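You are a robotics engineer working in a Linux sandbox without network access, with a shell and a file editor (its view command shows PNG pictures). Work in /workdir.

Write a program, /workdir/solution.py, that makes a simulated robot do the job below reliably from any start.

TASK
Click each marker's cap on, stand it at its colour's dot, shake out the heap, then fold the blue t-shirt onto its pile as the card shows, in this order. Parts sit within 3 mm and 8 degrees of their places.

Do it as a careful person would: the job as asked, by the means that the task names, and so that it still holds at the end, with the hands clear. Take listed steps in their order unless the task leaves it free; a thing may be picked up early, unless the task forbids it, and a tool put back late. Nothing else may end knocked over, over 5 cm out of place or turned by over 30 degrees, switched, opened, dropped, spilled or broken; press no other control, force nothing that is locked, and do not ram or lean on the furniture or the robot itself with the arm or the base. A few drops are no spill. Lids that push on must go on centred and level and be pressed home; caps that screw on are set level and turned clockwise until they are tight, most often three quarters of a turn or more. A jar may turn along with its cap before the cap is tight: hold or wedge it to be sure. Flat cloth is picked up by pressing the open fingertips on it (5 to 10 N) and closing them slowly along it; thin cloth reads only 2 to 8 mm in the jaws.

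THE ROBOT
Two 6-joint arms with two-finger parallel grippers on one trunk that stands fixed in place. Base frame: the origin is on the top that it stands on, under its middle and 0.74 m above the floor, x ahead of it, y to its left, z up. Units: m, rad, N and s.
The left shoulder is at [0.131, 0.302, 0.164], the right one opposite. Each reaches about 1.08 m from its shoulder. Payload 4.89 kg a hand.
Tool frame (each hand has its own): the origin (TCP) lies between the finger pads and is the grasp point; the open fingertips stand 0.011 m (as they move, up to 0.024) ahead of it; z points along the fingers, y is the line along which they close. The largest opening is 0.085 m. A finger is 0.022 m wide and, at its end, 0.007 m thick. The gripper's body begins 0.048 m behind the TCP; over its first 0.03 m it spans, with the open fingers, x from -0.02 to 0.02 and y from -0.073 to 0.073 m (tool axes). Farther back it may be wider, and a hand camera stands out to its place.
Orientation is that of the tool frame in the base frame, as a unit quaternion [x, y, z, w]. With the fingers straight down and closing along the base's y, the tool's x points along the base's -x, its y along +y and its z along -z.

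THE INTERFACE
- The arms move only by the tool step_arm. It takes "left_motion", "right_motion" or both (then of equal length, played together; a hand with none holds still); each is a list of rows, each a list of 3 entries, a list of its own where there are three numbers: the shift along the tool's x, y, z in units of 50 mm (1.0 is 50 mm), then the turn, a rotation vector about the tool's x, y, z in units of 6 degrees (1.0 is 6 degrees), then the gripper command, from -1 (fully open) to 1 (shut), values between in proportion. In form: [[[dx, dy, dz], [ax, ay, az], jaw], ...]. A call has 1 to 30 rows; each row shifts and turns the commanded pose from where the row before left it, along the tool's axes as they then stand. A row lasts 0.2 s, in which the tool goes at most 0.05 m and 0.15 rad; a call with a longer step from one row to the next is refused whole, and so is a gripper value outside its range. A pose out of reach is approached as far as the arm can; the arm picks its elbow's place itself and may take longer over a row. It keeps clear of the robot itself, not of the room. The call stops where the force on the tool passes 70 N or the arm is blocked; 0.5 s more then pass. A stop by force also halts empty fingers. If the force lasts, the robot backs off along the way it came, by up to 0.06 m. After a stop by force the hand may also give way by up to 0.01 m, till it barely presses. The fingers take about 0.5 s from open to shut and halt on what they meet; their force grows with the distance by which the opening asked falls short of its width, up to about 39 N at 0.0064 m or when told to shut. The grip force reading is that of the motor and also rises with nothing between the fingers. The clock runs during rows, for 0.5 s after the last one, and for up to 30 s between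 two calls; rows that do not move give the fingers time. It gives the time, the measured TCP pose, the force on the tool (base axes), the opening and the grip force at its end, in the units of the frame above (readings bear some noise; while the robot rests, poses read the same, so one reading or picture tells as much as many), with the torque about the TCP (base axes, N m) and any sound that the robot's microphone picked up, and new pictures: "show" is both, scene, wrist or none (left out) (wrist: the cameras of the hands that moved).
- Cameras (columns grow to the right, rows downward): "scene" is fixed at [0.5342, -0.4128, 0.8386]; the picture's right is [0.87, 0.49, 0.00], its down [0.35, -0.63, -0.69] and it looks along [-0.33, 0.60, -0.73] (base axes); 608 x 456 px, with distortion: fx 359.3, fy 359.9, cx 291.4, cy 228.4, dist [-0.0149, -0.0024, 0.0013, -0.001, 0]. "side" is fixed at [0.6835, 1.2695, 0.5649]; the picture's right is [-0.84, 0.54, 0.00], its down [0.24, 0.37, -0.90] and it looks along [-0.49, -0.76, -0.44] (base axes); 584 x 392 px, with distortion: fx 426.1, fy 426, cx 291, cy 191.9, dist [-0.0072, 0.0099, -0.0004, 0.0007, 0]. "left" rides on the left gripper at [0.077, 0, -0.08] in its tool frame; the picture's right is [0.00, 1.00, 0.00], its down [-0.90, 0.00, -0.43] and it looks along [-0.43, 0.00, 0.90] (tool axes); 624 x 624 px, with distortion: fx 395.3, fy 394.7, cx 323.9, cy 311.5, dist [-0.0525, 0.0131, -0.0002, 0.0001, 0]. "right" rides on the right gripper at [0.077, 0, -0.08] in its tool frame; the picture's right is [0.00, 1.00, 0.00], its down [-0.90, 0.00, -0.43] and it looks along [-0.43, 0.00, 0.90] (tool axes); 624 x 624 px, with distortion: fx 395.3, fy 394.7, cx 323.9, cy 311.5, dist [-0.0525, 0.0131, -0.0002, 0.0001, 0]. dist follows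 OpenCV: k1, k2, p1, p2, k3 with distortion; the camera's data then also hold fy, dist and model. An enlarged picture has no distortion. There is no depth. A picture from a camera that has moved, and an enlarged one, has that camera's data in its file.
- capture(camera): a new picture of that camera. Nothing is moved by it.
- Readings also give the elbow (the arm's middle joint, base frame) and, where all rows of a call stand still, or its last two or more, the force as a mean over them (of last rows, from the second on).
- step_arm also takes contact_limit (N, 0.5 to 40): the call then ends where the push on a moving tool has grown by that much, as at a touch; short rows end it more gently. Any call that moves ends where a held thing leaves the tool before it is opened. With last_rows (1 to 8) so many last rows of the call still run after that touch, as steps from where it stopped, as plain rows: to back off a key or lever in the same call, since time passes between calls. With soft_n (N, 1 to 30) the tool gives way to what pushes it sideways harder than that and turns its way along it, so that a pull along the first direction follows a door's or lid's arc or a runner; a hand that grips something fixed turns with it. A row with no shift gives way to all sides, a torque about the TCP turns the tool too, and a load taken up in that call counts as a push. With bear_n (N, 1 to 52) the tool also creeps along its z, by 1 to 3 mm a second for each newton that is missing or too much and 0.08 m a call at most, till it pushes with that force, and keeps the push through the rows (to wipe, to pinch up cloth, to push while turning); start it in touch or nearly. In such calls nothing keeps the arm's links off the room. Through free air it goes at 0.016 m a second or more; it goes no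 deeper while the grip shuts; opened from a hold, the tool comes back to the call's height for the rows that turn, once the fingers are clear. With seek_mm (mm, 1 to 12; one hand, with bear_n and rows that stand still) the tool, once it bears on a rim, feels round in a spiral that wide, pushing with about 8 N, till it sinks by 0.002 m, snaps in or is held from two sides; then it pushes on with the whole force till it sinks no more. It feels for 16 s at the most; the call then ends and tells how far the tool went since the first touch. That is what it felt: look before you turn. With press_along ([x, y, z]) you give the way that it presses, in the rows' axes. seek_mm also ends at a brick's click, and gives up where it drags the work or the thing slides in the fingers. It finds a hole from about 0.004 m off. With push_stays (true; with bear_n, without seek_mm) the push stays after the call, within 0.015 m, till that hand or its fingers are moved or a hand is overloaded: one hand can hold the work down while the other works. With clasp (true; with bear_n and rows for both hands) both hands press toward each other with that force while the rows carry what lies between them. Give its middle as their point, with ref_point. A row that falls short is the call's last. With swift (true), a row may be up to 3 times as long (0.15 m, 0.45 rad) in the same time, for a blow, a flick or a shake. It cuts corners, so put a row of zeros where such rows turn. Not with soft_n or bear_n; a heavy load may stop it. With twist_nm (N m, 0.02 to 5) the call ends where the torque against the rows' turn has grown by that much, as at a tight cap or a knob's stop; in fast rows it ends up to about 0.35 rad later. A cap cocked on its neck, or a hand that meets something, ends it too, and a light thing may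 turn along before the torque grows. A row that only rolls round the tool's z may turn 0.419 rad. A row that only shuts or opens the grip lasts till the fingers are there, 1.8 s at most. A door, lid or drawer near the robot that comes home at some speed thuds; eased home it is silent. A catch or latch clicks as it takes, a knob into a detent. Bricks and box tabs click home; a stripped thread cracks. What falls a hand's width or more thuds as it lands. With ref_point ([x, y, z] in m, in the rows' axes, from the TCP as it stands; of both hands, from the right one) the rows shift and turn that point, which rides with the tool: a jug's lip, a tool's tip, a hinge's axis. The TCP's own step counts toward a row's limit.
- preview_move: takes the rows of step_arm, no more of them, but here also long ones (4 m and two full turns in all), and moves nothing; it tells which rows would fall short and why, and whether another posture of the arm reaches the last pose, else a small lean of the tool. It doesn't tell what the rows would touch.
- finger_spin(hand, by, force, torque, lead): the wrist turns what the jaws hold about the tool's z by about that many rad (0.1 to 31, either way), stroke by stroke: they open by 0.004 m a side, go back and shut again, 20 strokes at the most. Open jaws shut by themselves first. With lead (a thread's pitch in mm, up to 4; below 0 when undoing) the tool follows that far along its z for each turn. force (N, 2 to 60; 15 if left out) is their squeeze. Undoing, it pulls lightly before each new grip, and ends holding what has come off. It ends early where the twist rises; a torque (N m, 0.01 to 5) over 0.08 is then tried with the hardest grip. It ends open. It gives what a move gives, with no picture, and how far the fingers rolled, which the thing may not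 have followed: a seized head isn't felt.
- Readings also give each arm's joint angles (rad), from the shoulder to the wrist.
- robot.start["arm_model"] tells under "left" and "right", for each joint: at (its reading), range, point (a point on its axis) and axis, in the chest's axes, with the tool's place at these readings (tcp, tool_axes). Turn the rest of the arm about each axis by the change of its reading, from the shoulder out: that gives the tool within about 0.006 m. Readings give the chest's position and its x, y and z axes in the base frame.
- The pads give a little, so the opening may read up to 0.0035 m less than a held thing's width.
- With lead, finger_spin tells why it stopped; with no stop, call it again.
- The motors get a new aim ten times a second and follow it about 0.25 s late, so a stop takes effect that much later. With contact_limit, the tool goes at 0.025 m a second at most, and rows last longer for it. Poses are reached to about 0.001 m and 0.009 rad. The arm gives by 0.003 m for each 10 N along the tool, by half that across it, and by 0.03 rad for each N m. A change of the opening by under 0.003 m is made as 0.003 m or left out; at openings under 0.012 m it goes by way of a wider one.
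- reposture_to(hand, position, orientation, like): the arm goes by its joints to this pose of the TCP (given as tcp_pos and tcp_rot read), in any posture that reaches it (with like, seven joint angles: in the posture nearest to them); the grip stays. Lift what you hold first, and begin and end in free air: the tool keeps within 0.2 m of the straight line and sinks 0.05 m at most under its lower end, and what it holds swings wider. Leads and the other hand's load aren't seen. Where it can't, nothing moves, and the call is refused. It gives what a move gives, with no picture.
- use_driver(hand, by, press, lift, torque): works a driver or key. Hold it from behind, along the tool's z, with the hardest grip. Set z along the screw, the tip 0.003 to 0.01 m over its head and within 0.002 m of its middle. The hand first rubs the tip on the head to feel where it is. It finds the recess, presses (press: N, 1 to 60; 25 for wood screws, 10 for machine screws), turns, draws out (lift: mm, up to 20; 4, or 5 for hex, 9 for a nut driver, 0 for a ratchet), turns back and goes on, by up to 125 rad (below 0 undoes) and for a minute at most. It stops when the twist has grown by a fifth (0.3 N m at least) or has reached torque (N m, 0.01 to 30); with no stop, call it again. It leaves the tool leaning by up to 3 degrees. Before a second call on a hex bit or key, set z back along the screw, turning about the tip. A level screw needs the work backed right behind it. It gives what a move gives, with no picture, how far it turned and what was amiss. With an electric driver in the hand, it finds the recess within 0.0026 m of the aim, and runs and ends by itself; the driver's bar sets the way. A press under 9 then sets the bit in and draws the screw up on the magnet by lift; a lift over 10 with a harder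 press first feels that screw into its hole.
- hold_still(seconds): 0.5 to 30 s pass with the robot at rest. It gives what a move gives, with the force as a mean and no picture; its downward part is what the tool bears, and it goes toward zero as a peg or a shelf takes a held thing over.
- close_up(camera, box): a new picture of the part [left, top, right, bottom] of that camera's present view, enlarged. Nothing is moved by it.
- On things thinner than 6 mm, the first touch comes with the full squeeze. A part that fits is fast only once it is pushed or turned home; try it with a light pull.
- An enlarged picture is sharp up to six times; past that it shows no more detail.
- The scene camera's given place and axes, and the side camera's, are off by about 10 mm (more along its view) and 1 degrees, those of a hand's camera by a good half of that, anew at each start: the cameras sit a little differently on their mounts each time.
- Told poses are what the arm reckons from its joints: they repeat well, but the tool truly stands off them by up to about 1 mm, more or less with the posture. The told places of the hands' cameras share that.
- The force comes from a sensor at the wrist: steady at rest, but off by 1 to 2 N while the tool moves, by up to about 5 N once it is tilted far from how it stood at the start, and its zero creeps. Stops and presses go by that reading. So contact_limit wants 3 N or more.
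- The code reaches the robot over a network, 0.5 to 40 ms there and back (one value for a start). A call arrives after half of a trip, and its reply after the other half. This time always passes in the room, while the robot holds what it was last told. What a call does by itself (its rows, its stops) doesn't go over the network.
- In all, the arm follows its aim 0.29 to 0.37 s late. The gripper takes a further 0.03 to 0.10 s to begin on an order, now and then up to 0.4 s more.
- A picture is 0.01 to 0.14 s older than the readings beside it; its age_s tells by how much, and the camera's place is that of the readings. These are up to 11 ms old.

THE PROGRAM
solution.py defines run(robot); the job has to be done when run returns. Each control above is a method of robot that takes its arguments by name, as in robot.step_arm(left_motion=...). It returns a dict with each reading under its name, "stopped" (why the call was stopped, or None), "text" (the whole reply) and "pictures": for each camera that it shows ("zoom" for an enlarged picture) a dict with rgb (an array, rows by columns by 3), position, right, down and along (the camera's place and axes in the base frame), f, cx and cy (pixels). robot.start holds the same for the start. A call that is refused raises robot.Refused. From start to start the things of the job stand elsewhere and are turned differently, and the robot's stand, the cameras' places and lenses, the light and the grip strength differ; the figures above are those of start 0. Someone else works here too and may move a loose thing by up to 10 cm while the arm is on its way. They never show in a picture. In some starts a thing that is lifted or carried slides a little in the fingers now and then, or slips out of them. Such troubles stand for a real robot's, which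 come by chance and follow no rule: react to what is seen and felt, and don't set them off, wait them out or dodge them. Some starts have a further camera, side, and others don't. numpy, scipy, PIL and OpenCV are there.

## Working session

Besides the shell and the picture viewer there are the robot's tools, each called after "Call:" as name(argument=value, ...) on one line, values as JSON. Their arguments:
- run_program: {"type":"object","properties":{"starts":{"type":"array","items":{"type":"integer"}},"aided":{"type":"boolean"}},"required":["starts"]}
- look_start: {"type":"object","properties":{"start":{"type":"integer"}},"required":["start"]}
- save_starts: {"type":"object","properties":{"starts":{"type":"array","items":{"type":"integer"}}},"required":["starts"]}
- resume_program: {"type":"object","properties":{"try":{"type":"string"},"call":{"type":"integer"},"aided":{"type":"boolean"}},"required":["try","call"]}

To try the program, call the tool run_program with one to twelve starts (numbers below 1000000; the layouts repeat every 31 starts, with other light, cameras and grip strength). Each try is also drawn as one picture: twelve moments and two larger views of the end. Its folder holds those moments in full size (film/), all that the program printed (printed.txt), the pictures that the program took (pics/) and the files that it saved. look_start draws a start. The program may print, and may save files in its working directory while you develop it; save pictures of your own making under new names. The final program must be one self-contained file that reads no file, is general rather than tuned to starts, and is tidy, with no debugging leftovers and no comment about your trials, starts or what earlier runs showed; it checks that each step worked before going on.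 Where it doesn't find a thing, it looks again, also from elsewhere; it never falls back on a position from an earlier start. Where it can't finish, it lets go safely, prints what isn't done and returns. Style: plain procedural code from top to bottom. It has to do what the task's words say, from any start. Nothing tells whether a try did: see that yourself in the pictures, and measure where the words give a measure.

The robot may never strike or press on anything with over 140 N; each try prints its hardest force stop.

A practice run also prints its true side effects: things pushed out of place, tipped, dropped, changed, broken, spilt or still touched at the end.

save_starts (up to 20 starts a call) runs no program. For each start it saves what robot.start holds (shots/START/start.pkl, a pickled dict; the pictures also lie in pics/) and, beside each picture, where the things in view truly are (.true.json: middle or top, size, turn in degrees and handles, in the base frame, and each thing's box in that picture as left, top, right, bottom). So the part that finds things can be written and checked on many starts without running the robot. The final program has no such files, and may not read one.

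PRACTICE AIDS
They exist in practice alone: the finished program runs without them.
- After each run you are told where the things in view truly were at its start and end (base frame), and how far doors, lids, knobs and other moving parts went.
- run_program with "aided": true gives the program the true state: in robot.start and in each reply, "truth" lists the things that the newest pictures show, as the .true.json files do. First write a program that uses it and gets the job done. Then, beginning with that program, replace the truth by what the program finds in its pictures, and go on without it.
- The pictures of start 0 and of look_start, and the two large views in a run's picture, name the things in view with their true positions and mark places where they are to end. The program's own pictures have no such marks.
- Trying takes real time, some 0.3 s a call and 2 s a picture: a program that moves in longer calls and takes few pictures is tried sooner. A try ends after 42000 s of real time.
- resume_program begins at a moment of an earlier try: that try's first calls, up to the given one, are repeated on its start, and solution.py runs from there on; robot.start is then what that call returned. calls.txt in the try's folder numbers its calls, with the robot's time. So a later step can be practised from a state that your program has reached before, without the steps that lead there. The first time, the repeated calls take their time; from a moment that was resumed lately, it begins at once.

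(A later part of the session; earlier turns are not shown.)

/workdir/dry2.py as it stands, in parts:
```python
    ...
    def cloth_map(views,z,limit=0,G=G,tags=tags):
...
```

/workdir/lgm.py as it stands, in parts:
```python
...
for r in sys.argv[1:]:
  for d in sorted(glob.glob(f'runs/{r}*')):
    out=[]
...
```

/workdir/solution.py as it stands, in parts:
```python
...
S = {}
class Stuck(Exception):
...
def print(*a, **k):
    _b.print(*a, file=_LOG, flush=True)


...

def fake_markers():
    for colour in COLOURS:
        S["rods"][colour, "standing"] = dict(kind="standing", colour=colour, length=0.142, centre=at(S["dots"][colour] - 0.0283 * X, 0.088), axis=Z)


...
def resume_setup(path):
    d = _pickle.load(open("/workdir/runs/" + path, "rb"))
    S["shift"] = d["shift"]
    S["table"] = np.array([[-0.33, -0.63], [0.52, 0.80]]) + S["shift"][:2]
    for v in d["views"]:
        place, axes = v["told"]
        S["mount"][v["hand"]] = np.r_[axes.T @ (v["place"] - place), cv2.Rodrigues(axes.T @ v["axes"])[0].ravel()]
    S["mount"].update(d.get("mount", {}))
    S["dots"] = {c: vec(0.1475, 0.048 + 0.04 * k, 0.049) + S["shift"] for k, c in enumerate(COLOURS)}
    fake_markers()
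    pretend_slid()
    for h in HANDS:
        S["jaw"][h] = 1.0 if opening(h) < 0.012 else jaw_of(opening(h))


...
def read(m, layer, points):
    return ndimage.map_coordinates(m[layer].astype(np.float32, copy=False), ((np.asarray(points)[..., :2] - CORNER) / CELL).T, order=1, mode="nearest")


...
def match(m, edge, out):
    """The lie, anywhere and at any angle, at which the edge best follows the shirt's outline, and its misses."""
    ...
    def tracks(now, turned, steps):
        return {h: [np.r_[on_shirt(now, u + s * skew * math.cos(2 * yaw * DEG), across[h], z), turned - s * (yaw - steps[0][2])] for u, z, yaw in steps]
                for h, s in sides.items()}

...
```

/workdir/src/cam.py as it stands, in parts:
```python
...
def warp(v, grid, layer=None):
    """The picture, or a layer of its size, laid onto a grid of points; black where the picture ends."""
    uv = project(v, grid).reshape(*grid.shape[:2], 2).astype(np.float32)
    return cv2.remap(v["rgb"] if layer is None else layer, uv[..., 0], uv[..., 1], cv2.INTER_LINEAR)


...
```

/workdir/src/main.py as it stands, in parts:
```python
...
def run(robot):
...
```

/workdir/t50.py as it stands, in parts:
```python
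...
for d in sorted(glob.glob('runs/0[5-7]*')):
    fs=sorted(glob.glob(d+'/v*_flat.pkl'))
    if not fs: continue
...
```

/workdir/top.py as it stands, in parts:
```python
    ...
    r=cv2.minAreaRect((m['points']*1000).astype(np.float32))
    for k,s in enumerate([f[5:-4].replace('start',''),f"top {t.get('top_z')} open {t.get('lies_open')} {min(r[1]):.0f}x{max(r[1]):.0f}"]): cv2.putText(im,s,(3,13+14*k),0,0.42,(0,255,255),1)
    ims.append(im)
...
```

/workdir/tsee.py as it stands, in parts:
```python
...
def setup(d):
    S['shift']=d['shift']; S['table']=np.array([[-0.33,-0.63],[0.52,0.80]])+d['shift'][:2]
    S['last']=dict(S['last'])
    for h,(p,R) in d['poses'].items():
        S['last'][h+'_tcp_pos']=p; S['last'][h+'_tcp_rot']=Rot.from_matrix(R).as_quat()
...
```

```bash
cd /workdir && diff <(awk '/^LAYER/,0' runs/069_start0/solution.py) <(awk '/^LAYER/,0' runs/070_start2/solution.py) | cut -c1-200 | head -70; python - <<'E'
import glob,re
for d in sorted(glob.glob('/workdir/runs/06[89]*')+glob.glob('/workdir/runs/07[03]*')):
    out=[];last=None
    for l in open(d+'/log.txt').read().splitlines():
        if m:=re.match(r'\[pinch (r.*l.*) cost',l): last=re.sub(r'[. ]+',' ',m[1])
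        if l.startswith('   truth flat'):
            import numpy as np
            t=eval(l[14:]); c=np.array(t['own_corners'])[:,:2]; out.append(f"{last} {np.linalg.norm(np.array(t['neck'][:2])-c[:2].mean(0)):.2f}")
    print(d[14:],' | '.join(out[:3]))
E
```

```text
28a29,32
> def cramp(gap):
>     return (np.maximum(0.03 - gap, 0) / 0.012) ** 4
> 
> 
51c55
<             cost[hand] = (np.maximum(0.025 - stage[hand]["free"], 0) / 0.008) ** 2 + 0.3 * (stage[hand]["lean"][:, 1] / 30) ** 2
---
>             cost[hand] = cramp(stage[hand]["free"]) + 0.3 * (stage[hand]["lean"][:, 1] / 30) ** 2
57c61
<         here = cost["left"][:, None] + cost["right"] + (np.maximum(0.025 - gap, 0) / 0.008) ** 2 + 1e6 * (gap < 0.003) * (k > 0 or closing is not None)
---
>         here = cost["left"][:, None] + cost["right"] + cramp(gap) + 1e6 * (gap < 0.003) * (k > 0 or closing is not None)
104a109,124
> def press(poses, width, push):
>     """Lowers the open fingertips to these poses and presses them on the cloth."""
>     go(*({h: (p + 0.011 / R[2, 2] * R[:, 2] + above * Z, R, width) for h, (p, R) in poses.items()} | {"step": step} for above, step in [(0.016, 0.035), (0, 0.009)]))
>     go({h: pose(h) for h in poses} | {"rows": 3}, bear_n=push)
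> 
> 
> def slide(moves):
>     """Presses on the cloth and draws it along the table; each hand has its spot, its shift and the way along which its fingers stand."""
>     hover, down, _ = plan({h: [spot + 0.07 * Z, spot, spot + shift] for h, (spot, shift, _) in moves.items()}, {h: way for h, (_, _, way) in moves.items()})
>     approach({h: (p, R, 0.02) for h, (p, R) in hover[0].items()})
>     press(down[-1], 0.02, V["slide"])
>     go({h: (pose(h)[0] + shift, pose(h)[1]) for h, (_, shift, _) in moves.items()}, step=0.008, bear_n=V["slide"])
>     say("slide " + " ".join(f"{h[0]}{lean_of(h).round()} {moves[h][1][:2]}" for h in moves))  #D
>     release(0.02, moves)
> 
> 
106c126
<     """Presses the open fingertips on the cloth and closes them along it. A thick edge is pinned by the inner finger
---
>     """Closes the fingertips along the cloth on which they press. A thick edge is pinned by the inner finger
108d127
<     call("step_arm", **{h + "_motion": [[[0, 0, 0], [0, 0, 0], jaw_of(width)]] * 3 for h in closing}, bear_n=10)
120c139
< def pinch(tracks, closing, width=0.024, layers=2):
---
> def pinch(tracks, closing, width=0.028, layers=2):
126c145
<         poses, wide = {h: (down[-1][h][0] - farther * out, down[-1][h][1]) for h, out in closing.items()}, min(width + farther, OPEN)
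---
>         wide = min(width + farther, OPEN)
129c148
<         go(*({h: (p + above / R[2, 2] * R[:, 2], R, wide) for h, (p, R) in poses.items()} | {"step": step} for above, step in [(0.03, 0.035), (0.011, 0.008)]))
---
>         press({h: (down[-1][h][0] - farther * out, down[-1][h][1]) for h, out in closing.items()}, wide, 10)
132c151
<         closing = {h: out for h, out in closing.items() if opening(h) < max(1, layers * 0.7) * LAYER}
---
>         closing = {h: out for h, out in closing.items() if opening(h) < (0.65 * layers + 0.4) * LAYER}
139c158
<     go({h: (*pose(h), width) for h in hands} | {"rows": 3}, {h: (pose(h)[0] - 0.05 * pose(h)[1][:, 2], pose(h)[1]) for h in hands} | {"step": 0.025})
---
>     go({h: (*pose(h), width) for h in hands} | {"rows": 3}, {h: (pose(h)[0] + 0.05 * (tip_of(h)[2] < 0.12) * Z, pose(h)[1]) for h in hands} | {"step": 0.026})
260,261c279,280
< def print_area(m):
<     """How much of the yellow and red print shows on the shirt, in square metres."""
---
> def find_print(m):
>     """The middle of the yellow and red print on the shirt's front; None if it doesn't show."""
263,264c282,296
<     inner = m["body"] & (m["outside"] < -0.008)
<     return float(((b - a)[inner] < np.median((b - a)[m["body"]]) - 0.7).sum() * CELL ** 2)
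---
>     cells = np.argwhere(m["body"] & (m["outside"] < -0.008) & (b - a < np.median((b - a)[m["body"]]) - 0.7))
>     return CORNER + CELL * cells.mean(0) if len(cells) * CELL ** 2 > 0.0004 else None
> 
> 
068_start1 r[94 30 ] l[239 -0 ] 0.46
068_start10 r[109 16 ] l[73 32 ] 0.46
068_start12 r[96 0 ] l[241 0 ] 0.46
068_start13 r[91 30 ] l[237 -0 ] 0.46
068_start14 r[107 31 ] l[232 -0 ] 0.44
068_start17 r[266 -15 ] l[231 -1 ] 0.44 | r[280 -15 ] l[316 30 ] 0.45
068_start20 r[113 31 ] l[238 -15 ] 0.45 | r[113 31 ] l[238 -15 ] 0.45 | r[113 31 ] l[238 -15 ] 0.45
068_start29 r[96 31 ] l[241 -0 ] 0.43 | r[279 -0 ] l[314 45 ] 0.44
068_start3 r[99 0 ] l[244 -0 ] 0.42 | r[99 15 ] l[314 45 ] 0.44
068_start4 r[119 16 ] l[244 0 ] 0.45
068_start6 r[281 -15 ] l[246 -0 ] 0.44 | r[279 -15 ] l[314 45 ] 0.43
068_start9 r[112 32 ] l[237 -0 ] 0.47
069_start0 r[109 30 ] l[234 0 ] 0.47
069_start11 r[119 46 ] l[84 45 ] 0.10 | r[119 46 ] l[84 45 ] 0.10 | r[119 46 ] l[84 45 ] 0.10
069_start15 r[96 30 ] l[240 -0 ] 0.46
069_start19 
069_start2 r[100 15 ] l[245 15 ] 0.42 | r[102 15 ] l[297 45 ] 0.43 | r[101 15 ] l[316 45 ] 0.44
069_start21 r[115 30 ] l[240 -1 ] 0.43
069_start22 r[121 31 ] l[245 15 ] 0.45 | r[99 15 ] l[244 15 ] 0.42 | r[101 31 ] l[246 15 ] 0.42
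069_start24 
069_start25 r[100 30 ] l[245 -0 ] 0.43 | r[273 -15 ] l[288 45 ] 0.44 | r[276 -15 ] l[292 45 ] 0.44
069_start5 r[106 30 ] l[231 -1 ] 0.46
069_start7 r[93 30 ] l[238 -0 ] 0.47 | r[101 30 ] l[317 45 ] 0.47 | r[101 30 ] l[317 45 ] 0.47
069_start8 r[105 15 ] l[250 15 ] 0.43 | r[99 31 ] l[335 30 ] 0.43 | r[101 31 ] l[337 30 ] 0.41
070_start1 Traceback (most recent call last):
  File "<stdin>", line 8, in <module>
  File "<string>", line 1
    er {'corners': [[0.508, 0.415, 0.014], [0.513, 0.799, 0.007], [-0.012, 0.672, 0.004], [0.176, 0.333, 0.006]], 'top_z': 0.014, 'own_corners': [[0.508, 0.415, 0.014], [0.181, 0.34, 0.009], [-0.012, 0.672, 0.004], [0.513, 0.799, 0.007]], 'lies_open': 0.98, 'neck': [0.225, 0.826, 0.002]}
       ^
SyntaxError: invalid syntax
```

```bash
cd /workdir && python - <<'E'
import glob,re
for d in sorted(glob.glob('/workdir/runs/07[03]*')):
    out=[];last=None
    for l in open(d+'/log.txt').read().splitlines():
        if m:=re.match(r'\[pinch (r.*l.*) cost',l): last=re.sub(r'[. ]+',' ',m[1])
        if l.startswith('   truth flat '):
            import numpy as np
            t=eval(l[14:]); c=np.array(t['own_corners'])[:,:2]; out.append(f"{last} {np.linalg.norm(np.array(t['neck'][:2])-c[:2].mean(0)):.2f}")
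    print(d[14:],' | '.join(out[:5]))
E
cat dry2.py fake.py tsee.py | head -120; cat src/cam.py | sed -n 1,70p
```

```text
070_start1 
070_start11 r[98 30 ] l[242 15 ] 0.32 | r[105 30 ] l[250 15 ] 0.40 | r[104 30 ] l[249 15 ] 0.46
070_start16 r[108 30 ] l[253 -30 ] 0.46
070_start19 r[115 31 ] l[240 -0 ] 0.45
070_start2 r[96 15 ] l[241 15 ] 0.45
070_start21 r[295 -30 ] l[239 14 ] 0.44
070_start22 r[110 31 ] l[255 -30 ] 0.47 | r[99 30 ] l[244 15 ] 0.36
070_start23 r[107 15 ] l[272 -30 ] 0.46
070_start24 r[94 16 ] l[238 15 ] 0.33 | r[100 15 ] l[245 15 ] 0.45 | r[106 15 ] l[250 15 ] 0.33 | r[103 15 ] l[248 14 ] 0.41 | r[105 30 ] l[249 15 ] 0.33
070_start25 r[270 -15 ] l[235 14 ] 0.46
070_start6 
070_start8 r[112 30 ] l[237 15 ] 0.46 | r[95 15 ] l[240 15 ] 0.44 | r[109 30 ] l[254 15 ] 0.38
073_start0 r[108 30 ] l[233 15 ] 0.30
073_start10 r[111 15 ] l[256 -30 ] 0.43 | r[103 30 ] l[248 15 ] 0.31 | r[109 31 ] l[254 15 ] 0.45
073_start12 r[92 16 ] l[236 15 ] 0.46
073_start13 r[111 45 ] l[255 -30 ] 0.46
073_start17 r[74 16 ] l[220 15 ] 0.39
073_start22 
073_start25 
073_start27 r[112 30 ] l[256 -31 ] 0.46
073_start29 r[96 30 ] l[241 15 ] 0.46
073_start3 r[94 15 ] l[239 15 ] 0.45
073_start30 r[110 30 ] l[234 15 ] 0.47
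073_start4 r[114 31 ] l[239 15 ] 0.46 | r[98 15 ] l[243 15 ] 0.32 | r[106 30 ] l[251 15 ] 0.45
"""kinematic dry run of the cloth steps with drawn maps"""
import sys, os, numpy as np, traceback, cv2
from fake import Fake
np.set_printoptions(precision=3,suppress=True,linewidth=200)
for n in sys.argv[1:]:
    os.environ['START']=n
    G={}
    exec(open('solution.py').read(),G)
    f=Fake(int(n)%31,G); f.thick=0.007
    tags=[]
    G['keep']=lambda tag,views: tags.append(tag)
    G['film']=lambda *a: None
    G['say']=lambda t='': print('!!',tags[-1],t) if t[:5] in ('pinch','slide') else None
    G['print']=lambda *a: print('!!',*a) if a[0] in ('CRASH','STUCK','failed') else None
    G['find_print']=lambda m: np.zeros(2) if (tags[-1] in ('diag','pile','bare') or (os.environ.get('FLIP') and tags.count('flat')==1)) else None
    def relief(views,grid):
        h=np.full(grid.shape[:2],0.07); h[-30:]=0.06; h[20,20]=float(os.environ.get('BUMP',0.09)); return h
    G['relief']=relief
    def cloth_map(views,z,limit=0,G=G,tags=tags):
        S=G['S']; sh=S['shift']; tag=tags[-1]; H=G['HALF_SHIRT']; full=np.vstack([H,(H*[1,-1])[::-1]]); lie=G['best_lie'](); W=G['HALF_WIDTH']
        if tag=='stuck': return None
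        if tag=='heap': poly=np.array([(-.04,.87),(.14,.92),(.13,1.04),(-0.02,1.01)])+sh[:2]+[float(os.environ.get('HX',0)),0]
        elif tag=='tail': poly=np.array([(.47,.05),(.4,.3),(.25,.3),(.38,.04)])+[sh[0],max(.31,.31+sh[1])]
        elif tag in('pile','bare'): poly=np.array([(-1,-1),(1,-1),(1,1),(-1,1)])*[.122,.1075]+[.35,.081]+sh[:2]
        else:
            if tag=='diag': lie=np.array([.174+sh[0]+.27*max(sh[1],0),max(.29,.27+sh[1])+.03,1.36+max(sh[1],0)]); full=np.vstack([H[1:],(H*[1,-1])[:4:-1]])
            if tag=='one': full=np.clip(full,[-1,-W],[1,1])
            if tag in('strip','dragged'): full=np.clip(full,[-1,-W],[1,W])
            if tag=='half': full=np.clip(full,[.235,-W],[1,W])
            if tag in('half','dragged'): lie=np.r_[G['on_shirt']((0.346+sh[0]+float(os.environ.get('NX',0)),0.312+sh[1],1.6),-0.476,0)[:2],1.6]
            poly=G['on_shirt'](lie,*full.T)[:,:2]
        body=np.zeros(G['CELLS'],np.uint8); cv2.fillPoly(body,[((poly-G['CORNER'])/0.002)[:,::-1].round().astype(np.int32)],1); body=body>0
        nd=G['ndimage']
        return dict(rgb=np.zeros((*body.shape,3),np.uint8),seen=np.ones_like(body),body=body,points=G['CORNER']+0.002*np.argwhere(body),outside=np.where(body,.5-nd.distance_transform_edt(body),nd.distance_transform_edt(~body)-.5)*.002)
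    G['cloth_map']=cloth_map
    def hl(G=G):
        G['approach']({"right": G['lookout']("right", G['at'](G['tip_of']('left'), 0.3), 0.5, (90, 75, 105), None, (80, 70, 60))}); return 0.38
    G['hanging_length']=hl
    print('!! start',n)
    G['run'](f)
    print('!! time',f.r['time'])
import pickle, json, glob, numpy as np, math
from scipy.spatial.transform import Rotation as Rot
class Fake:
    """kinematic dry run"""
    class Refused(Exception): pass
    def __init__(s,n=0,G=None):
        s.start=pickle.load(open(f'shots/{n}/start.pkl','rb')); s.G=G
        T={}
        for f in glob.glob(f'shots/{n}/pics/*.true.json'):
            for t in json.load(open(f))['things']: T[t['name']+str(t['centre'])]=t
        s.start['truth']=list(T.values())
        s.r=dict(s.start); s.n=0; s.hook=None; s.thick=0.0188
    def step_arm(s,left_motion=None,right_motion=None,swift=False,**kw):
        r=dict(s.r); s.n+=1; G=s.G
        M={h:m for h,m in (('left',left_motion),('right',right_motion)) if m}
        n=len(list(M.values())[0]); assert n<=30 and all(len(m)==n for m in M.values())
        P={h:np.array(r[h+'_tcp_pos'],float) for h in ('left','right')}; R={h:Rot.from_quat(r[h+'_tcp_rot']).as_matrix() for h in P}
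        worst={}
        if kw.get('contact_limit')==3 and len(M)==2: n=min(n,14)
        for k in range(n):
            for h in M:
                d,a,j=M[h][k]; m=3 if swift else 1
                assert np.linalg.norm(d)<=1.0001*m,(d,)
                assert np.linalg.norm(a)*math.radians(6)<=0.1501*m or (abs(a[0])+abs(a[1])<1e-6 and abs(a[2])*math.radians(6)<0.419),(a,)
                old=G['arm'](h,P[h],R[h])[0]
                P[h]=P[h]+R[h]@np.array(d)*0.05; R[h]=R[h]@Rot.from_rotvec(np.array(a)*math.radians(6)).as_matrix()
                if abs(G['arm'](h,P[h],R[h])[0]-old)>1: print('!! roll wrap',s.n,h,k)
                r[h+'_gripper_width']=max(s.thick,(1-j)/2*0.085)
            for h in M:
                o=G['OTHER'][h]
                for key,v in dict(gaps=G['gaps'](*G['arm'](h,P[h],R[h])[1:]),other=G['apart'](G['arm'](h,P[h],R[h])[2],G['arm'](o,P[o],R[o])[2])).items():
                    if v<worst.get((h,key),(0.004,))[0]: worst[(h,key)]=(round(float(v),3),k)
        for h in M:
            r[h+'_tcp_pos']=P[h].round(4).tolist(); r[h+'_tcp_rot']=Rot.from_matrix(R[h]).as_quat().tolist()
        if worst: print(f'!! call {s.n} ({n} rows) close',worst,{h:P[h].round(2).tolist() for h in M})
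        r['time']=round(r['time']+0.2*n+0.5,1); r['stopped']='touch' if kw.get('contact_limit')==3 and len(M)==2 else None; r['text']='click'; s.r=r
        return r
    def hold_still(s,seconds):
        s.r=dict(s.r); s.r['time']+=seconds; return s.r
    def capture(s,camera):
        camera=camera
        return dict(pictures={camera:s.start["pictures"]["left"]},truth=s.start['truth'],stopped=None)
    def close_up(s,camera,box):
        return dict(pictures={'zoom':s.start['pictures'][camera]},stopped=None)
import sys, pickle, numpy as np, time, glob, cv2
from tools import sheet
G={}
exec(''.join(open('src/'+f).read() for f in ['base.py','kin.py','cam.py','rods.py','markers.py','cloth.py','see.py']),G)
globals().update(G)
np.set_printoptions(precision=3,suppress=True,linewidth=200)
class R_: start=pickle.load(open('shots/0/start.pkl','rb'))
begin(R_)
def setup(d):
    S['shift']=d['shift']; S['table']=np.array([[-0.33,-0.63],[0.52,0.80]])+d['shift'][:2]
    S['last']=dict(S['last'])
    for h,(p,R) in d['poses'].items():
        S['last'][h+'_tcp_pos']=p; S['last'][h+'_tcp_rot']=Rot.from_matrix(R).as_quat()
def draw(m,marks=(),text='',box=None):
    im=np.ascontiguousarray(m['rgb'][:,:,::-1]); im[(np.abs(m['outside'])<0.0012)&m['seen']]=(255,255,255)
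    for pts,col in marks:
        for p in np.reshape(pts,(-1,3)): cv2.circle(im,tuple(((p[:2]-CORNER)/CELL).round().astype(int)[::-1].tolist()),1,col,-1)
    lo=((np.array(box or [-0.1,0.18])+[0,S['shift'][1]]-CORNER)/CELL).astype(int)
    im=im[lo[0]:lo[0]+360,lo[1]:lo[1]+340].copy()
    for k,t in enumerate(text.split('\n')): cv2.putText(im,t,(3,13+14*k),0,0.42,(0,255,255),1)
    return im
if __name__=='__main__':
    ims=[]
    for f in [f for a in sys.argv[1:] for f in sorted(glob.glob(a))]:
        d=pickle.load(open(f,'rb')); setup(d)
        views=d.get('views') or [dict(d['v'],hidden=hidden_in(d['v'],True))]
        t=time.time(); m=cloth_map(views,0.003); t1=time.time()
        if m is None: print(f,'none'); continue
        res=[(match(m,*side_piece(s)),s) for s in (1,-1)]
        (lie,miss),s=max(res,key=lambda r:agreement(r[0][1],0.008))
        e=outline([1,-1])[0]; l2,m2=refine(m,lie,e)
        txt=f"{f[5:].replace('start','')[:-4]} s{s} {[round(agreement(r[0][1],0.008),2) for r in res]}\nflat {agreement(m2,0.012):.2f} print {print_area(m)*1e4:.0f} ang {lie[2]/DEG:.0f}"
        print(txt.replace('\n',' '),f'{t1-t:.1f} {time.time()-t1:.1f}')
        ims.append(draw(m,[(on_shirt(lie,*e.T),(0,0,255))],txt))
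    sheet(ims,'tmp/a.png',4,340)


def view(picture, hand):
    """A hand camera's picture with its lens, its told place, and the tool's axes when it was taken."""
    u, _, vt = np.linalg.svd(np.column_stack([picture["right"], picture["down"], picture["along"]]))
    lens = np.array([[picture["f"], 0, picture["cx"]], [0, picture.get("fy", picture["f"]), picture["cy"]], [0, 0, 1.0]])
    v = {"hand": hand, "rgb": picture["rgb"], "lens": lens, "dist": np.array(picture.get("dist", np.zeros(5)), float),
         "told": (np.array(picture["position"], float), u @ vt)}
    return mounted(v, S["mount"][hand])


def mounted(v, mount):
    place, axes = v["told"]
    return dict(v, place=place + axes @ mount[:3], axes=axes @ cv2.Rodrigues(mount[3:])[0])


def snap(hand):
    return view(S["robot"].capture(camera=hand)["pictures"][hand], hand)


def project(v, points):
    local = (np.reshape(points, (-1, 3)) - v["place"]) @ v["axes"]
    xy = local[:, :2] / np.maximum(local[:, 2:], 1e-3)
    r2 = np.minimum((xy ** 2).sum(1, keepdims=True), 2.0)
    k1, k2, p1, p2, _ = v["dist"]
    x, y = xy[:, :1], xy[:, 1:]
    xy = xy * (1 + k1 * r2 + k2 * r2 ** 2) + np.hstack([2 * p1 * x * y + p2 * (r2 + 2 * x * x), p1 * (r2 + 2 * y * y) + 2 * p2 * x * y]) * (r2 < 2)
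    return xy * v["lens"][[0, 1], [0, 1]] + v["lens"][:2, 2]


def rays(v, pixels):
    n = cv2.undistortPoints(np.array(pixels, float).reshape(-1, 1, 2), v["lens"], v["dist"]).reshape(-1, 2)
    return np.column_stack([n, np.ones(len(n))]) @ v["axes"].T


def on_level(v, pixels, z):
    d = rays(v, pixels)
    return v["place"] + d * (z - v["place"][2]) / d[:, 2:]


def warp(v, grid, layer=None):
    """The picture, or a layer of its size, laid onto a grid of points; black where the picture ends."""
    uv = project(v, grid).reshape(*grid.shape[:2], 2).astype(np.float32)
    return cv2.remap(v["rgb"] if layer is None else layer, uv[..., 0], uv[..., 1], cv2.INTER_LINEAR)


def sample(v, points):
    return warp(v, np.reshape(points, (1, -1, 3)))[0].astype(float)


def aim(target, R, distance, across=0.0, up=0.0):
    """The tool pose from which its camera sees the target clear of the fingers."""
    return np.array(target, float) - R @ (CAMERA + distance * unit([up - 0.17, across, 1])), R


def chroma(rgb):
    logs = np.log(np.asarray(rgb, np.float32) + 6)
    return logs[..., 0] - logs[..., 1], logs[..., 2] - logs[..., 1]


def tinted(rgb, colour):
    a, b = chroma(rgb)
    tests = {"red": (a + 0.6 * b > 0.45) & (b < 0.15), "yellow": (a + b < np.interp(rgb[..., 1], [180, 235], [-0.48, -0.28])) & (a > -0.1),
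             "green": (a + 0.5 * b < -0.55) & (a < -0.2) & (b < -0.15), "purple": (b > 0.28) & (a > 0.12),
             "blue": (b > 0.08) & (b - a > 0.3) & (a < 0), "white": (np.abs(a - 0.03) < 0.13) & (np.abs(b + 0.04) < 0.2)}
    return tests[colour] & (np.max(rgb, axis=-1) > (70 if colour == "white" else 22))


def blobs(v, colour):
    """The pixels of each patch of that colour."""
```

```bash
cd /workdir && ONLY=flat W=6 python all.py 068 069_start0 069_start15 069_start21 069_start5
```

```text
(no output)
```

View /workdir/tmp/a.png

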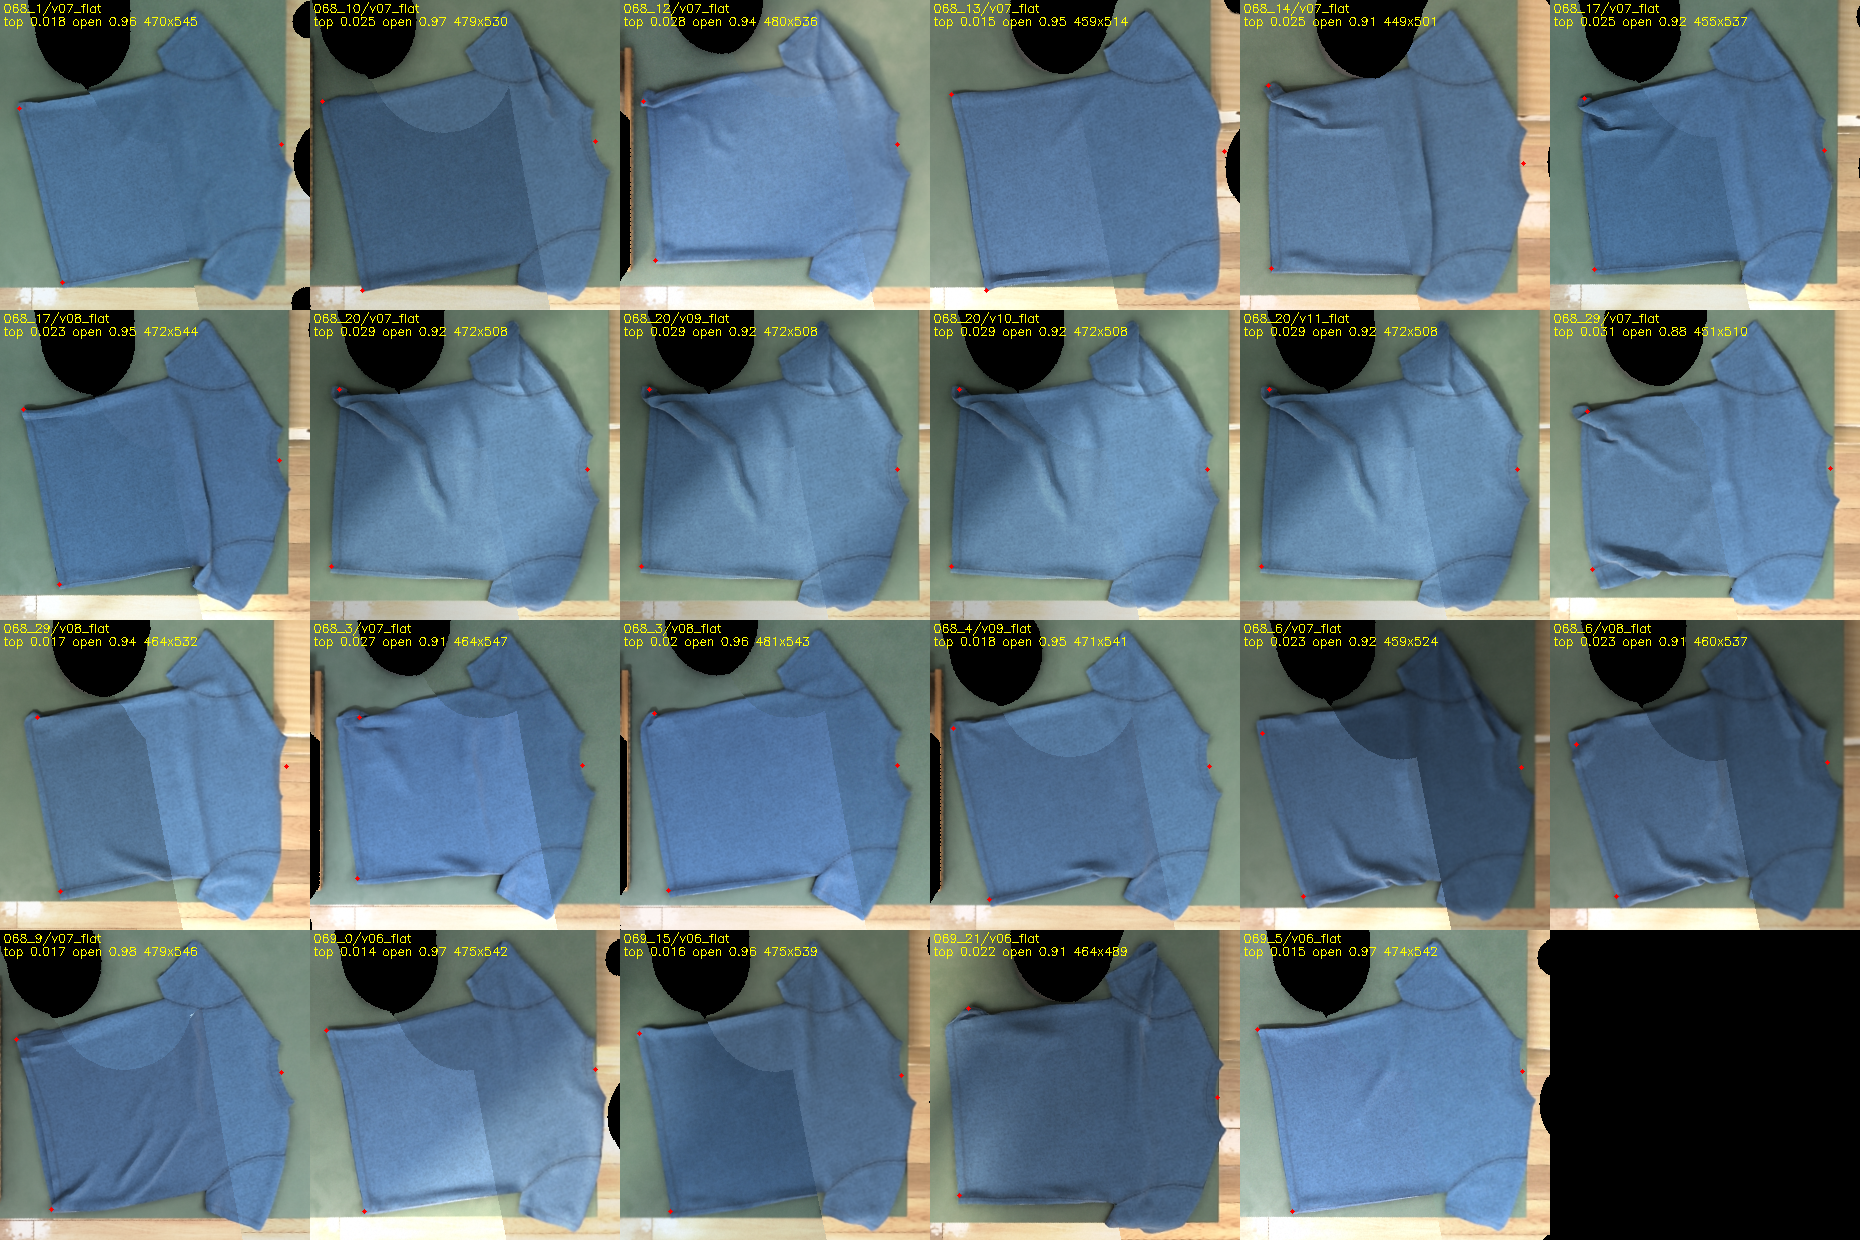

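```bash
cd /workdir && cat > t51.py <<'E'
"""replays the planning of each spread with the run's own code: leans along the way against the outcome"""
import sys,glob,pickle,numpy as np,os,re,math
from scipy.spatial.transform import Rotation as Rot
np.set_printoptions(precision=3,suppress=True,linewidth=200)
class R_: start=pickle.load(open('shots/0/start.pkl','rb'))
def lean(R): return f"{(math.degrees(math.atan2(-R[0,1],R[1,1]))+180)%360:.0f}/{math.degrees(math.asin(R[2,0])):.0f}"
class Done(Exception): pass
def load(code,f):
    G={}; exec(open(code).read(),G); G['begin'](R_); S=G['S']; d=pickle.load(open(f,'rb'))
    S['shift']=d['shift']; S['table']=np.array([[-0.33,-0.63],[0.52,0.80]])+d['shift'][:2]; S['last']=dict(S['last'])
    for h,(p,R) in d['poses'].items(): S['last'][h+'_tcp_pos']=p; S['last'][h+'_tcp_rot']=Rot.from_matrix(R).as_quat()
    S["dots"]={c:np.array([0.1475,0.048+0.04*k,0.049])+S["shift"] for k,c in enumerate(G['COLOURS'])}; G['fake_markers'](); G['pretend_slid']()
    return G,d
if __name__=='__main__':
 for dr in [d for r in sys.argv[1:] for d in sorted(glob.glob(f'runs/{r}*'))]:
    fs=sorted(glob.glob(dr+'/v*.pkl'))
    for a,b in zip(fs,fs[1:]):
        if not b.endswith('_flat.pkl'): continue
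        G,d=load(os.environ.get('CODE',dr+'/solution.py'),a)
        m=G['cloth_map'](d['views'],0.003)
        if m is None: continue
        lie,miss=G['match'](m,*G['side_piece'](1))
        if G['agreement'](miss,0.008)<0.6 or abs(math.degrees(lie[2])-100)>25: continue
        if dr<'runs/070' and 'diag' not in a: continue
        def pinch(tracks,closing,width=0.028,layers=2):
            legs=G['plan']({h:[t[0]+0.07*G['Z']]+t for h,t in tracks.items()},closing,0)
            t=pickle.load(open(b,'rb'))['truth']; c=np.array(t['own_corners'])[:,:2]
            print(f"{b[5:-9].replace('start',''):11} dy{d['shift'][1]:+.2f} lie{math.degrees(lie[2]):4.0f} n{np.linalg.norm(np.array(t['neck'][:2])-c[:2].mean(0)):.2f} w{np.linalg.norm(c[0]-c[1]):.2f}",*[h[0].upper()+' '+' '.join(f"{lean(legs[k][-1][h][1]):7}" for k in (1,4,5,6,7,9)) for h in ('left','right')]); raise Done
        G['pinch']=pinch
        try: G['spread'](m,lie,1)
        except Done: pass
        except Exception as e: print(b,e)
E
(python t51.py 068 069 > tmp/o1.txt &  python t51.py 070 073 > tmp/o2.txt; wait); cat tmp/o1.txt tmp/o2.txt
```

```text
068_1/v07   dy-0.00 lie  94 n0.46 w0.33 L 239/0   266/0   292/0   319/0   319/0   319/30  R 94/30   97/30   101/15  104/15  104/15  104/30 
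068_10/v07  dy+0.10 lie  89 n0.46 w0.35 L 94/30   83/0    112/0   141/0   141/-15 161/-30 R 109/15  94/45   100/30  106/30  106/30  106/30 
068_12/v07  dy+0.05 lie  96 n0.46 w0.29 L 241/0   268/0   294/0   321/0   321/0   321/45  R 96/15   99/45   103/30  106/30  106/15  106/15 
068_13/v07  dy-0.10 lie  91 n0.46 w0.35 L 236/0   262/0   289/0   315/0   315/15  315/45  R 91/30   94/30   97/15   100/15  100/15  100/15 
068_14/v07  dy-0.10 lie  87 n0.44 w0.32 L 232/0   260/0   287/0   315/0   315/15  315/45  R 87/45   91/30   96/15   100/15  100/15  100/15 
068_17/v07  dy+0.00 lie  86 n0.44 w0.32 L 231/0   260/0   290/0   319/0   319/15  319/30  R 286/-15 272/-30 278/-15 284/-15 284/-15 284/-15
068_20/v07  dy+0.00 lie  93 n0.45 w0.31 L 258/-30 265/0   292/0   319/0   319/0   319/30  R 113/30  97/30   100/15  104/30  104/30  104/30 
068_29/v07  dy-0.05 lie  96 n0.43 w0.28 L 241/0   266/0   292/0   317/0   317/15  317/30  R 96/30   98/30   100/15  102/15  102/15  102/15 
068_3/v07   dy+0.05 lie  99 n0.42 w0.30 L 244/0   270/0   295/0   321/0   321/0   321/45  R 99/15   101/45  104/30  106/30  106/15  106/15 
068_4/v09   dy+0.10 lie  99 n0.45 w0.32 L 244/0   269/0   295/0   321/0   321/15  341/30  R 119/30  101/45  104/30  106/30  106/30  106/30 
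068_6/v07   dy-0.00 lie 101 n0.44 w0.30 L 246/0   270/0   295/0   319/0   319/15  319/30  R 281/-15 282/-30 283/-15 284/-15 284/-15 284/-15
068_9/v07   dy+0.10 lie  92 n0.47 w0.32 L 237/0   265/0   293/0   321/0   321/15  1/30    R 112/30  97/45   101/30  106/30  106/30  106/30 
069_0/v06   dy-0.00 lie  89 n0.47 w0.34 L 234/0   262/0   291/0   319/0   319/0   319/30  R 109/30  94/30   99/30   104/30  104/30  104/30 
069_11/v06  dy+0.10 lie  99 n0.10 w0.24 L 84/45   90/0    115/0   141/0   141/-15 161/-30 R 119/45  101/45  104/30  106/30  106/30  106/30 
069_15/v06  dy-0.00 lie  96 n0.46 w0.33 L 240/0   267/0   293/0   319/0   319/0   319/30  R 96/30   98/30   101/30  104/30  104/30  104/30 
069_2/v12   dy+0.05 lie 100 n0.42 w0.25 L 245/15  270/15  296/15  321/15  321/15  321/45  R 100/15  102/45  104/30  106/30  106/15  106/15 
069_21/v06  dy-0.10 lie  95 n0.43 w0.32 L 240/0   265/0   290/0   315/0   315/15  315/45  R 115/30  97/30   98/15   100/15  100/15  100/15 
069_22/v06  dy+0.10 lie 100 n0.45 w0.33 L 245/15  270/15  296/15  321/15  321/15  341/30  R 120/30  102/45  104/30  106/30  106/30  106/30 
069_25/v06  dy-0.10 lie 100 n0.43 w0.31 L 245/0   268/0   291/0   315/0   315/15  315/45  R 100/30  100/30  100/15  100/15  100/15  100/15 
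069_5/v06   dy-0.00 lie  86 n0.46 w0.34 L 231/0   260/0   290/0   319/0   319/0   319/30  R 106/30  92/30   98/30   104/30  104/30  104/30 
069_7/v06   dy+0.00 lie  93 n0.47 w0.35 L 238/0   265/0   292/0   319/0   319/0   319/30  R 93/30   97/30   100/30  104/30  104/30  104/30 
069_8/v06   dy+0.10 lie 105 n0.43 w0.27 L 250/15  274/15  297/15  321/15  321/15  341/30  R 105/15  105/45  106/30  106/30  106/30  106/30 
070_11/v06  dy+0.10 lie  97 n0.32 w0.35 L 242/15  269/15  295/15  321/15  321/15  341/45  R 97/30   100/45  103/30  106/30  106/30  106/30 
070_11/v07  dy+0.10 lie 105 n0.40 w0.35 L 250/15  274/15  297/15  321/15  321/15  341/45  R 105/30  106/45  106/30  106/30  106/30  106/30 
070_11/v08  dy+0.10 lie 104 n0.46 w0.33 L 249/15  273/15  297/15  321/15  321/15  341/45  R 104/30  105/45  105/30  106/30  106/30  106/30 
070_16/v06  dy-0.00 lie  88 n0.46 w0.35 L 253/-30 261/0   290/0   319/0   319/0   319/30  R 108/30  93/30   99/30   104/30  104/30  104/30 
070_19/v06  dy+0.10 lie  95 n0.45 w0.27 L 240/0   267/0   294/0   321/0   321/15  341/45  R 115/30  99/45   102/30  106/30  106/30  106/30 
070_2/v06   dy+0.05 lie  95 n0.45 w0.31 L 240/15  267/15  294/15  321/15  321/15  321/45  R 95/15   99/45   102/30  106/30  106/15  106/15 
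070_21/v06  dy-0.10 lie  94 n0.44 w0.30 L 239/15  264/15  290/15  315/15  315/15  315/45  R 294/-30 276/-30 278/-15 280/-15 280/-15 280/-15
070_22/v06  dy+0.10 lie  90 n0.47 w0.34 L 255/-30 264/0   292/0   321/0   321/15  1/30    R 110/30  95/45   101/30  106/30  106/30  106/30 
070_22/v09  dy+0.10 lie  99 n0.36 w0.35 L 244/15  269/15  295/15  321/15  321/15  1/30    R 99/30   101/45  104/30  106/30  106/30  106/30 
070_23/v06  dy+0.10 lie  87 n0.46 w0.34 L 272/-30 262/0   291/0   321/0   321/15  341/45  R 107/15  93/45   100/30  106/30  106/30  106/30 
070_24/v06  dy+0.05 lie  94 n0.33 w0.33 L 239/15  266/15  293/15  321/15  321/15  321/45  R 94/15   98/45   102/30  106/30  106/15  106/15 
070_24/v07  dy+0.05 lie 100 n0.45 w0.34 L 245/15  270/15  296/15  321/15  321/15  321/45  R 100/15  102/45  104/30  106/30  106/15  106/15 
070_24/v08  dy+0.05 lie 106 n0.33 w0.34 L 251/15  274/15  297/15  321/15  321/15  321/45  R 106/15  106/45  106/30  106/30  106/15  106/15 
070_24/v09  dy+0.05 lie 103 n0.41 w0.34 L 248/15  272/15  297/15  321/15  321/15  321/45  R 103/15  104/45  105/30  106/30  106/15  106/15 
070_24/v10  dy+0.05 lie 105 n0.33 w0.34 L 250/15  273/15  297/15  321/15  321/15  321/45  R 105/30  105/45  106/30  106/30  106/15  106/15 
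070_25/v06  dy-0.10 lie  90 n0.46 w0.30 L 235/15  262/15  288/15  315/15  315/15  315/45  R 270/-15 274/-30 277/-15 280/-15 280/-15 280/-15
070_8/v06   dy+0.10 lie  92 n0.46 w0.29 L 237/15  265/15  293/15  321/15  321/15  341/45  R 112/30  97/45   101/30  106/30  106/30  106/30 
070_8/v10   dy+0.10 lie  94 n0.44 w0.33 L 239/15  266/15  294/15  321/15  321/15  341/45  R 94/15   98/45   102/30  106/30  106/30  106/30 
070_8/v11   dy+0.10 lie 109 n0.38 w0.34 L 253/15  276/15  298/15  321/15  321/15  341/45  R 109/30  108/58  107/30  106/30  106/30  106/30 
073_0/v15   dy-0.00 lie  88 n0.30 w0.34 L 232/15  261/15  290/15  319/15  319/15  319/30  R 108/30  93/30   99/30   104/30  104/30  104/30 
073_10/v16  dy+0.10 lie  91 n0.43 w0.34 L 256/-30 264/0   293/0   321/0   321/15  341/45  R 111/15  96/45   101/30  106/30  106/30  106/30 
073_10/v19  dy+0.10 lie 103 n0.31 w0.34 L 248/15  272/15  297/15  321/15  321/15  341/45  R 103/30  104/45  105/30  106/30  106/30  106/30 
073_10/v20  dy+0.10 lie 109 n0.45 w0.33 L 253/15  276/15  298/15  321/15  321/15  341/45  R 109/30  108/58  107/30  106/30  106/30  106/30 
073_12/v15  dy+0.05 lie  91 n0.46 w0.32 L 236/15  264/15  293/15  321/15  321/15  321/45  R 91/15   96/45   101/30  106/30  106/15  106/15 
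073_13/v16  dy-0.10 lie  91 n0.46 w0.33 L 256/-30 262/0   288/0   315/0   315/15  315/45  R 111/45  94/30   97/15   100/15  100/15  100/15 
073_27/v16  dy+0.10 lie  91 n0.46 w0.34 L 256/-30 264/0   293/0   321/0   321/15  341/45  R 111/30  96/45   101/30  106/30  106/30  106/30 
073_29/v15  dy-0.05 lie  96 n0.46 w0.31 L 241/15  266/15  292/15  317/15  317/15  317/30  R 96/30   98/30   100/15  102/15  102/15  102/15 
073_3/v19   dy+0.05 lie  94 n0.45 w0.32 L 239/15  266/15  294/15  321/15  321/15  321/45  R 94/15   98/45   102/30  106/30  106/15  106/15 
073_30/v16  dy+0.00 lie  90 n0.47 w0.35 L 235/15  263/15  291/15  319/15  319/15  319/30  R 110/30  94/30   99/30   104/30  104/30  104/30 
073_4/v18   dy+0.10 lie  94 n0.46 w0.33 L 239/15  266/15  294/15  321/15  321/15  341/45  R 114/30  98/45   102/30  106/30  106/30  106/30 
073_4/v21   dy+0.10 lie  98 n0.32 w0.33 L 243/15  269/15  295/15  321/15  321/15  341/45  R 98/15   101/45  103/30  106/30  106/30  106/30 
073_4/v22   dy+0.10 lie 106 n0.45 w0.34 L 251/15  274/15  298/15  321/15  321/15  341/45  R 106/30  106/45  106/30  106/30  106/30  106/30 
```

```bash
cd /workdir && cat > all2.py <<'E'
"""all2.py run...: strip, half fold and end of each fold"""
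from tsee import *
import os
n=310; out=[]
def top(f):
    tag=os.path.basename(f)[4:-4]
    d=pickle.load(open(f,'rb')); setup(d); t=d['truth'] or {}; pile='pile' in tag or 'half' in tag; size=''
    if pile: c,half,z=np.array([0.35,0.081])+d['shift'][:2],0.18,0.065
    else:
        m=cloth_map(d['views'][::-1],0.005); c=(m['points'].min(0)+m['points'].max(0))/2; half=0.28; z=0.005
    g=np.dstack([*np.meshgrid(c[0]+np.linspace(-half,half,n),c[1]+np.linspace(-half,half,n),indexing='ij'),np.full((n,n),z)])
    im=np.zeros((n,n,3),np.uint8)
    for v in d['views'][::-1 if pile else 1]:
        ok=warp(v,g,255-255*v['hidden']*(not pile))==255; im[ok]=warp(v,g)[ok]
    im=np.ascontiguousarray(im[:,:,::-1]); px=lambda p: tuple(int(x) for x in (((np.array(p[:2])-c)/half/2+0.5)*n)[::-1])
    if pile: cv2.rectangle(im,px(c-[0.122,0.1075]),px(c+[0.122,0.1075]),(0,255,255),1)
    for p in t.get('own_corners',[])[:2]+[t.get('neck',c)]: cv2.circle(im,px(p),2,(0,0,255),-1)
    for k,s in enumerate([f[5:-4].replace('start',''),f"top {t.get('top_z')}"]): cv2.putText(im,s,(3,12+13*k),0,0.4,(0,255,255),1)
    return im
for dr in [d for r in sys.argv[1:] for d in sorted(glob.glob(f'runs/{r}*'))]:
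    fs=sorted(glob.glob(dr+'/v*.pkl')); idx=[i for i,f in enumerate(fs) if 'strip' in f]
    for a,b in zip(idx,idx[1:]+[None]):
        ps=[f for f in fs[a:b] if 'pile' in f[-12:] or 'half' in f[-12:]]
        if len(ps)>1: out+=[top(fs[a]),top(ps[0]),top(ps[-1])]
out+=[np.zeros((n,n,3),np.uint8)]*(-len(out)%6)
cv2.imwrite('tmp/a.png',np.vstack([np.hstack(out[i:i+6]) for i in range(0,len(out),6)]))
E
python all2.py 069 070; grep -h "neck off\|^collar\|^sides" runs/07[03]*/log.txt | cut -c1-230 | sed 's/np.float64//g; s/\(\.[0-9][0-9][0-9]\)[0-9]*/\1/g' | paste - - -
```

```text
collar ((0.470), (-0.013)) 91.507 0.002 ((0.472), (-0.015))	sides [(-0.094), (0.095)]	neck off [-0.001  0.002] 95.178 0.448 -0.001 {'right': (-0.086), 'left': (0.093)}
collar ((0.469), (-0.009)) 95.023 0.002 ((0.468), (-0.011))	sides [(-0.101), (0.094)]	neck off [-0.006  0.002] 94.773 0.447 -0.003 {'right': (-0.081), 'left': (0.087)}
collar ((0.465), (-0.018)) 97.080 0.002 ((0.466), (-0.019))	sides [(-0.086), (0.100)]	neck off [-0.008 -0.008] 94.653 0.443 0.001 {'right': (-0.085), 'left': (0.079)}
collar ((0.469), (-0.006)) 95.468 0.001 ((0.472), (-0.006))	sides [(-0.101), (0.091)]	neck off [-0.01   0.002] 95.021 0.447 0.001 {'right': (-0.080), 'left': (0.074)}
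collar ((0.469), (-0.021)) 95.397 0.002 ((0.469), (-0.019))	sides [(-0.085), (0.103)]	neck off [-0.003 -0.003] 95.082 0.447 -0.001 {'right': (-0.088), 'left': (0.087)}
collar ((0.468), (-0.027)) 97.101 0.002 ((0.468), (-0.029))	sides [(-0.097), (0.093)]	neck off [-0.007  0.001] 97.000 0.447 0.001 {'right': (-0.075), 'left': (0.084)}
collar ((0.470), (-0.019)) 91.101 0.002 ((0.471), (-0.018))	sides [(-0.099), (0.088)]	neck off [-0.003  0.008] 96.346 0.449 -0.001 {'right': (-0.081), 'left': (0.090)}
collar ((0.472), (-0.009)) 97.060 0.003 ((0.471), (-0.009))	sides [(-0.093), (0.100)]	neck off [-0.01  0.  ] 93.881 0.450 0.001 {'right': (-0.086), 'left': (0.089)}
collar ((0.462), (-0.030)) 95.101 0.002 ((0.463), (-0.032))	sides [(-0.091), (0.103)]	neck off [-0.    -0.014] 96.386 0.441 0.000 {'right': (-0.078), 'left': (0.079)}
collar ((0.470), (0.025)) 87.468 0.001 ((0.468), (0.025))	sides [(-0.101), (0.097)]	neck off [-0.02   0.009] 90.372 0.448 0.001 {'right': (-0.086), 'left': (0.084)}
collar ((0.479), (0.005)) 92.971 0.002 ((0.478), (0.005))	sides [(-0.094), (0.099)]	neck off [-0.014  0.002] 92.003 0.457 -0.004 {'right': (-0.085), 'left': (0.082)}
collar ((0.475), (0.013)) 91.023 0.001 ((0.473), (0.013))	sides [(-0.107), (0.090)]	neck off [-0.011  0.009] 92.308 0.453 -0.002 {'right': (-0.083), 'left': (0.087)}
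collar ((0.468), (-0.039)) 95.080 0.002 ((0.470), (-0.043))	sides [(-0.077), (0.116)]	neck off [-0.    -0.024] 95.822 0.447 0.002 {'right': (-0.079), 'left': (0.089)}
```

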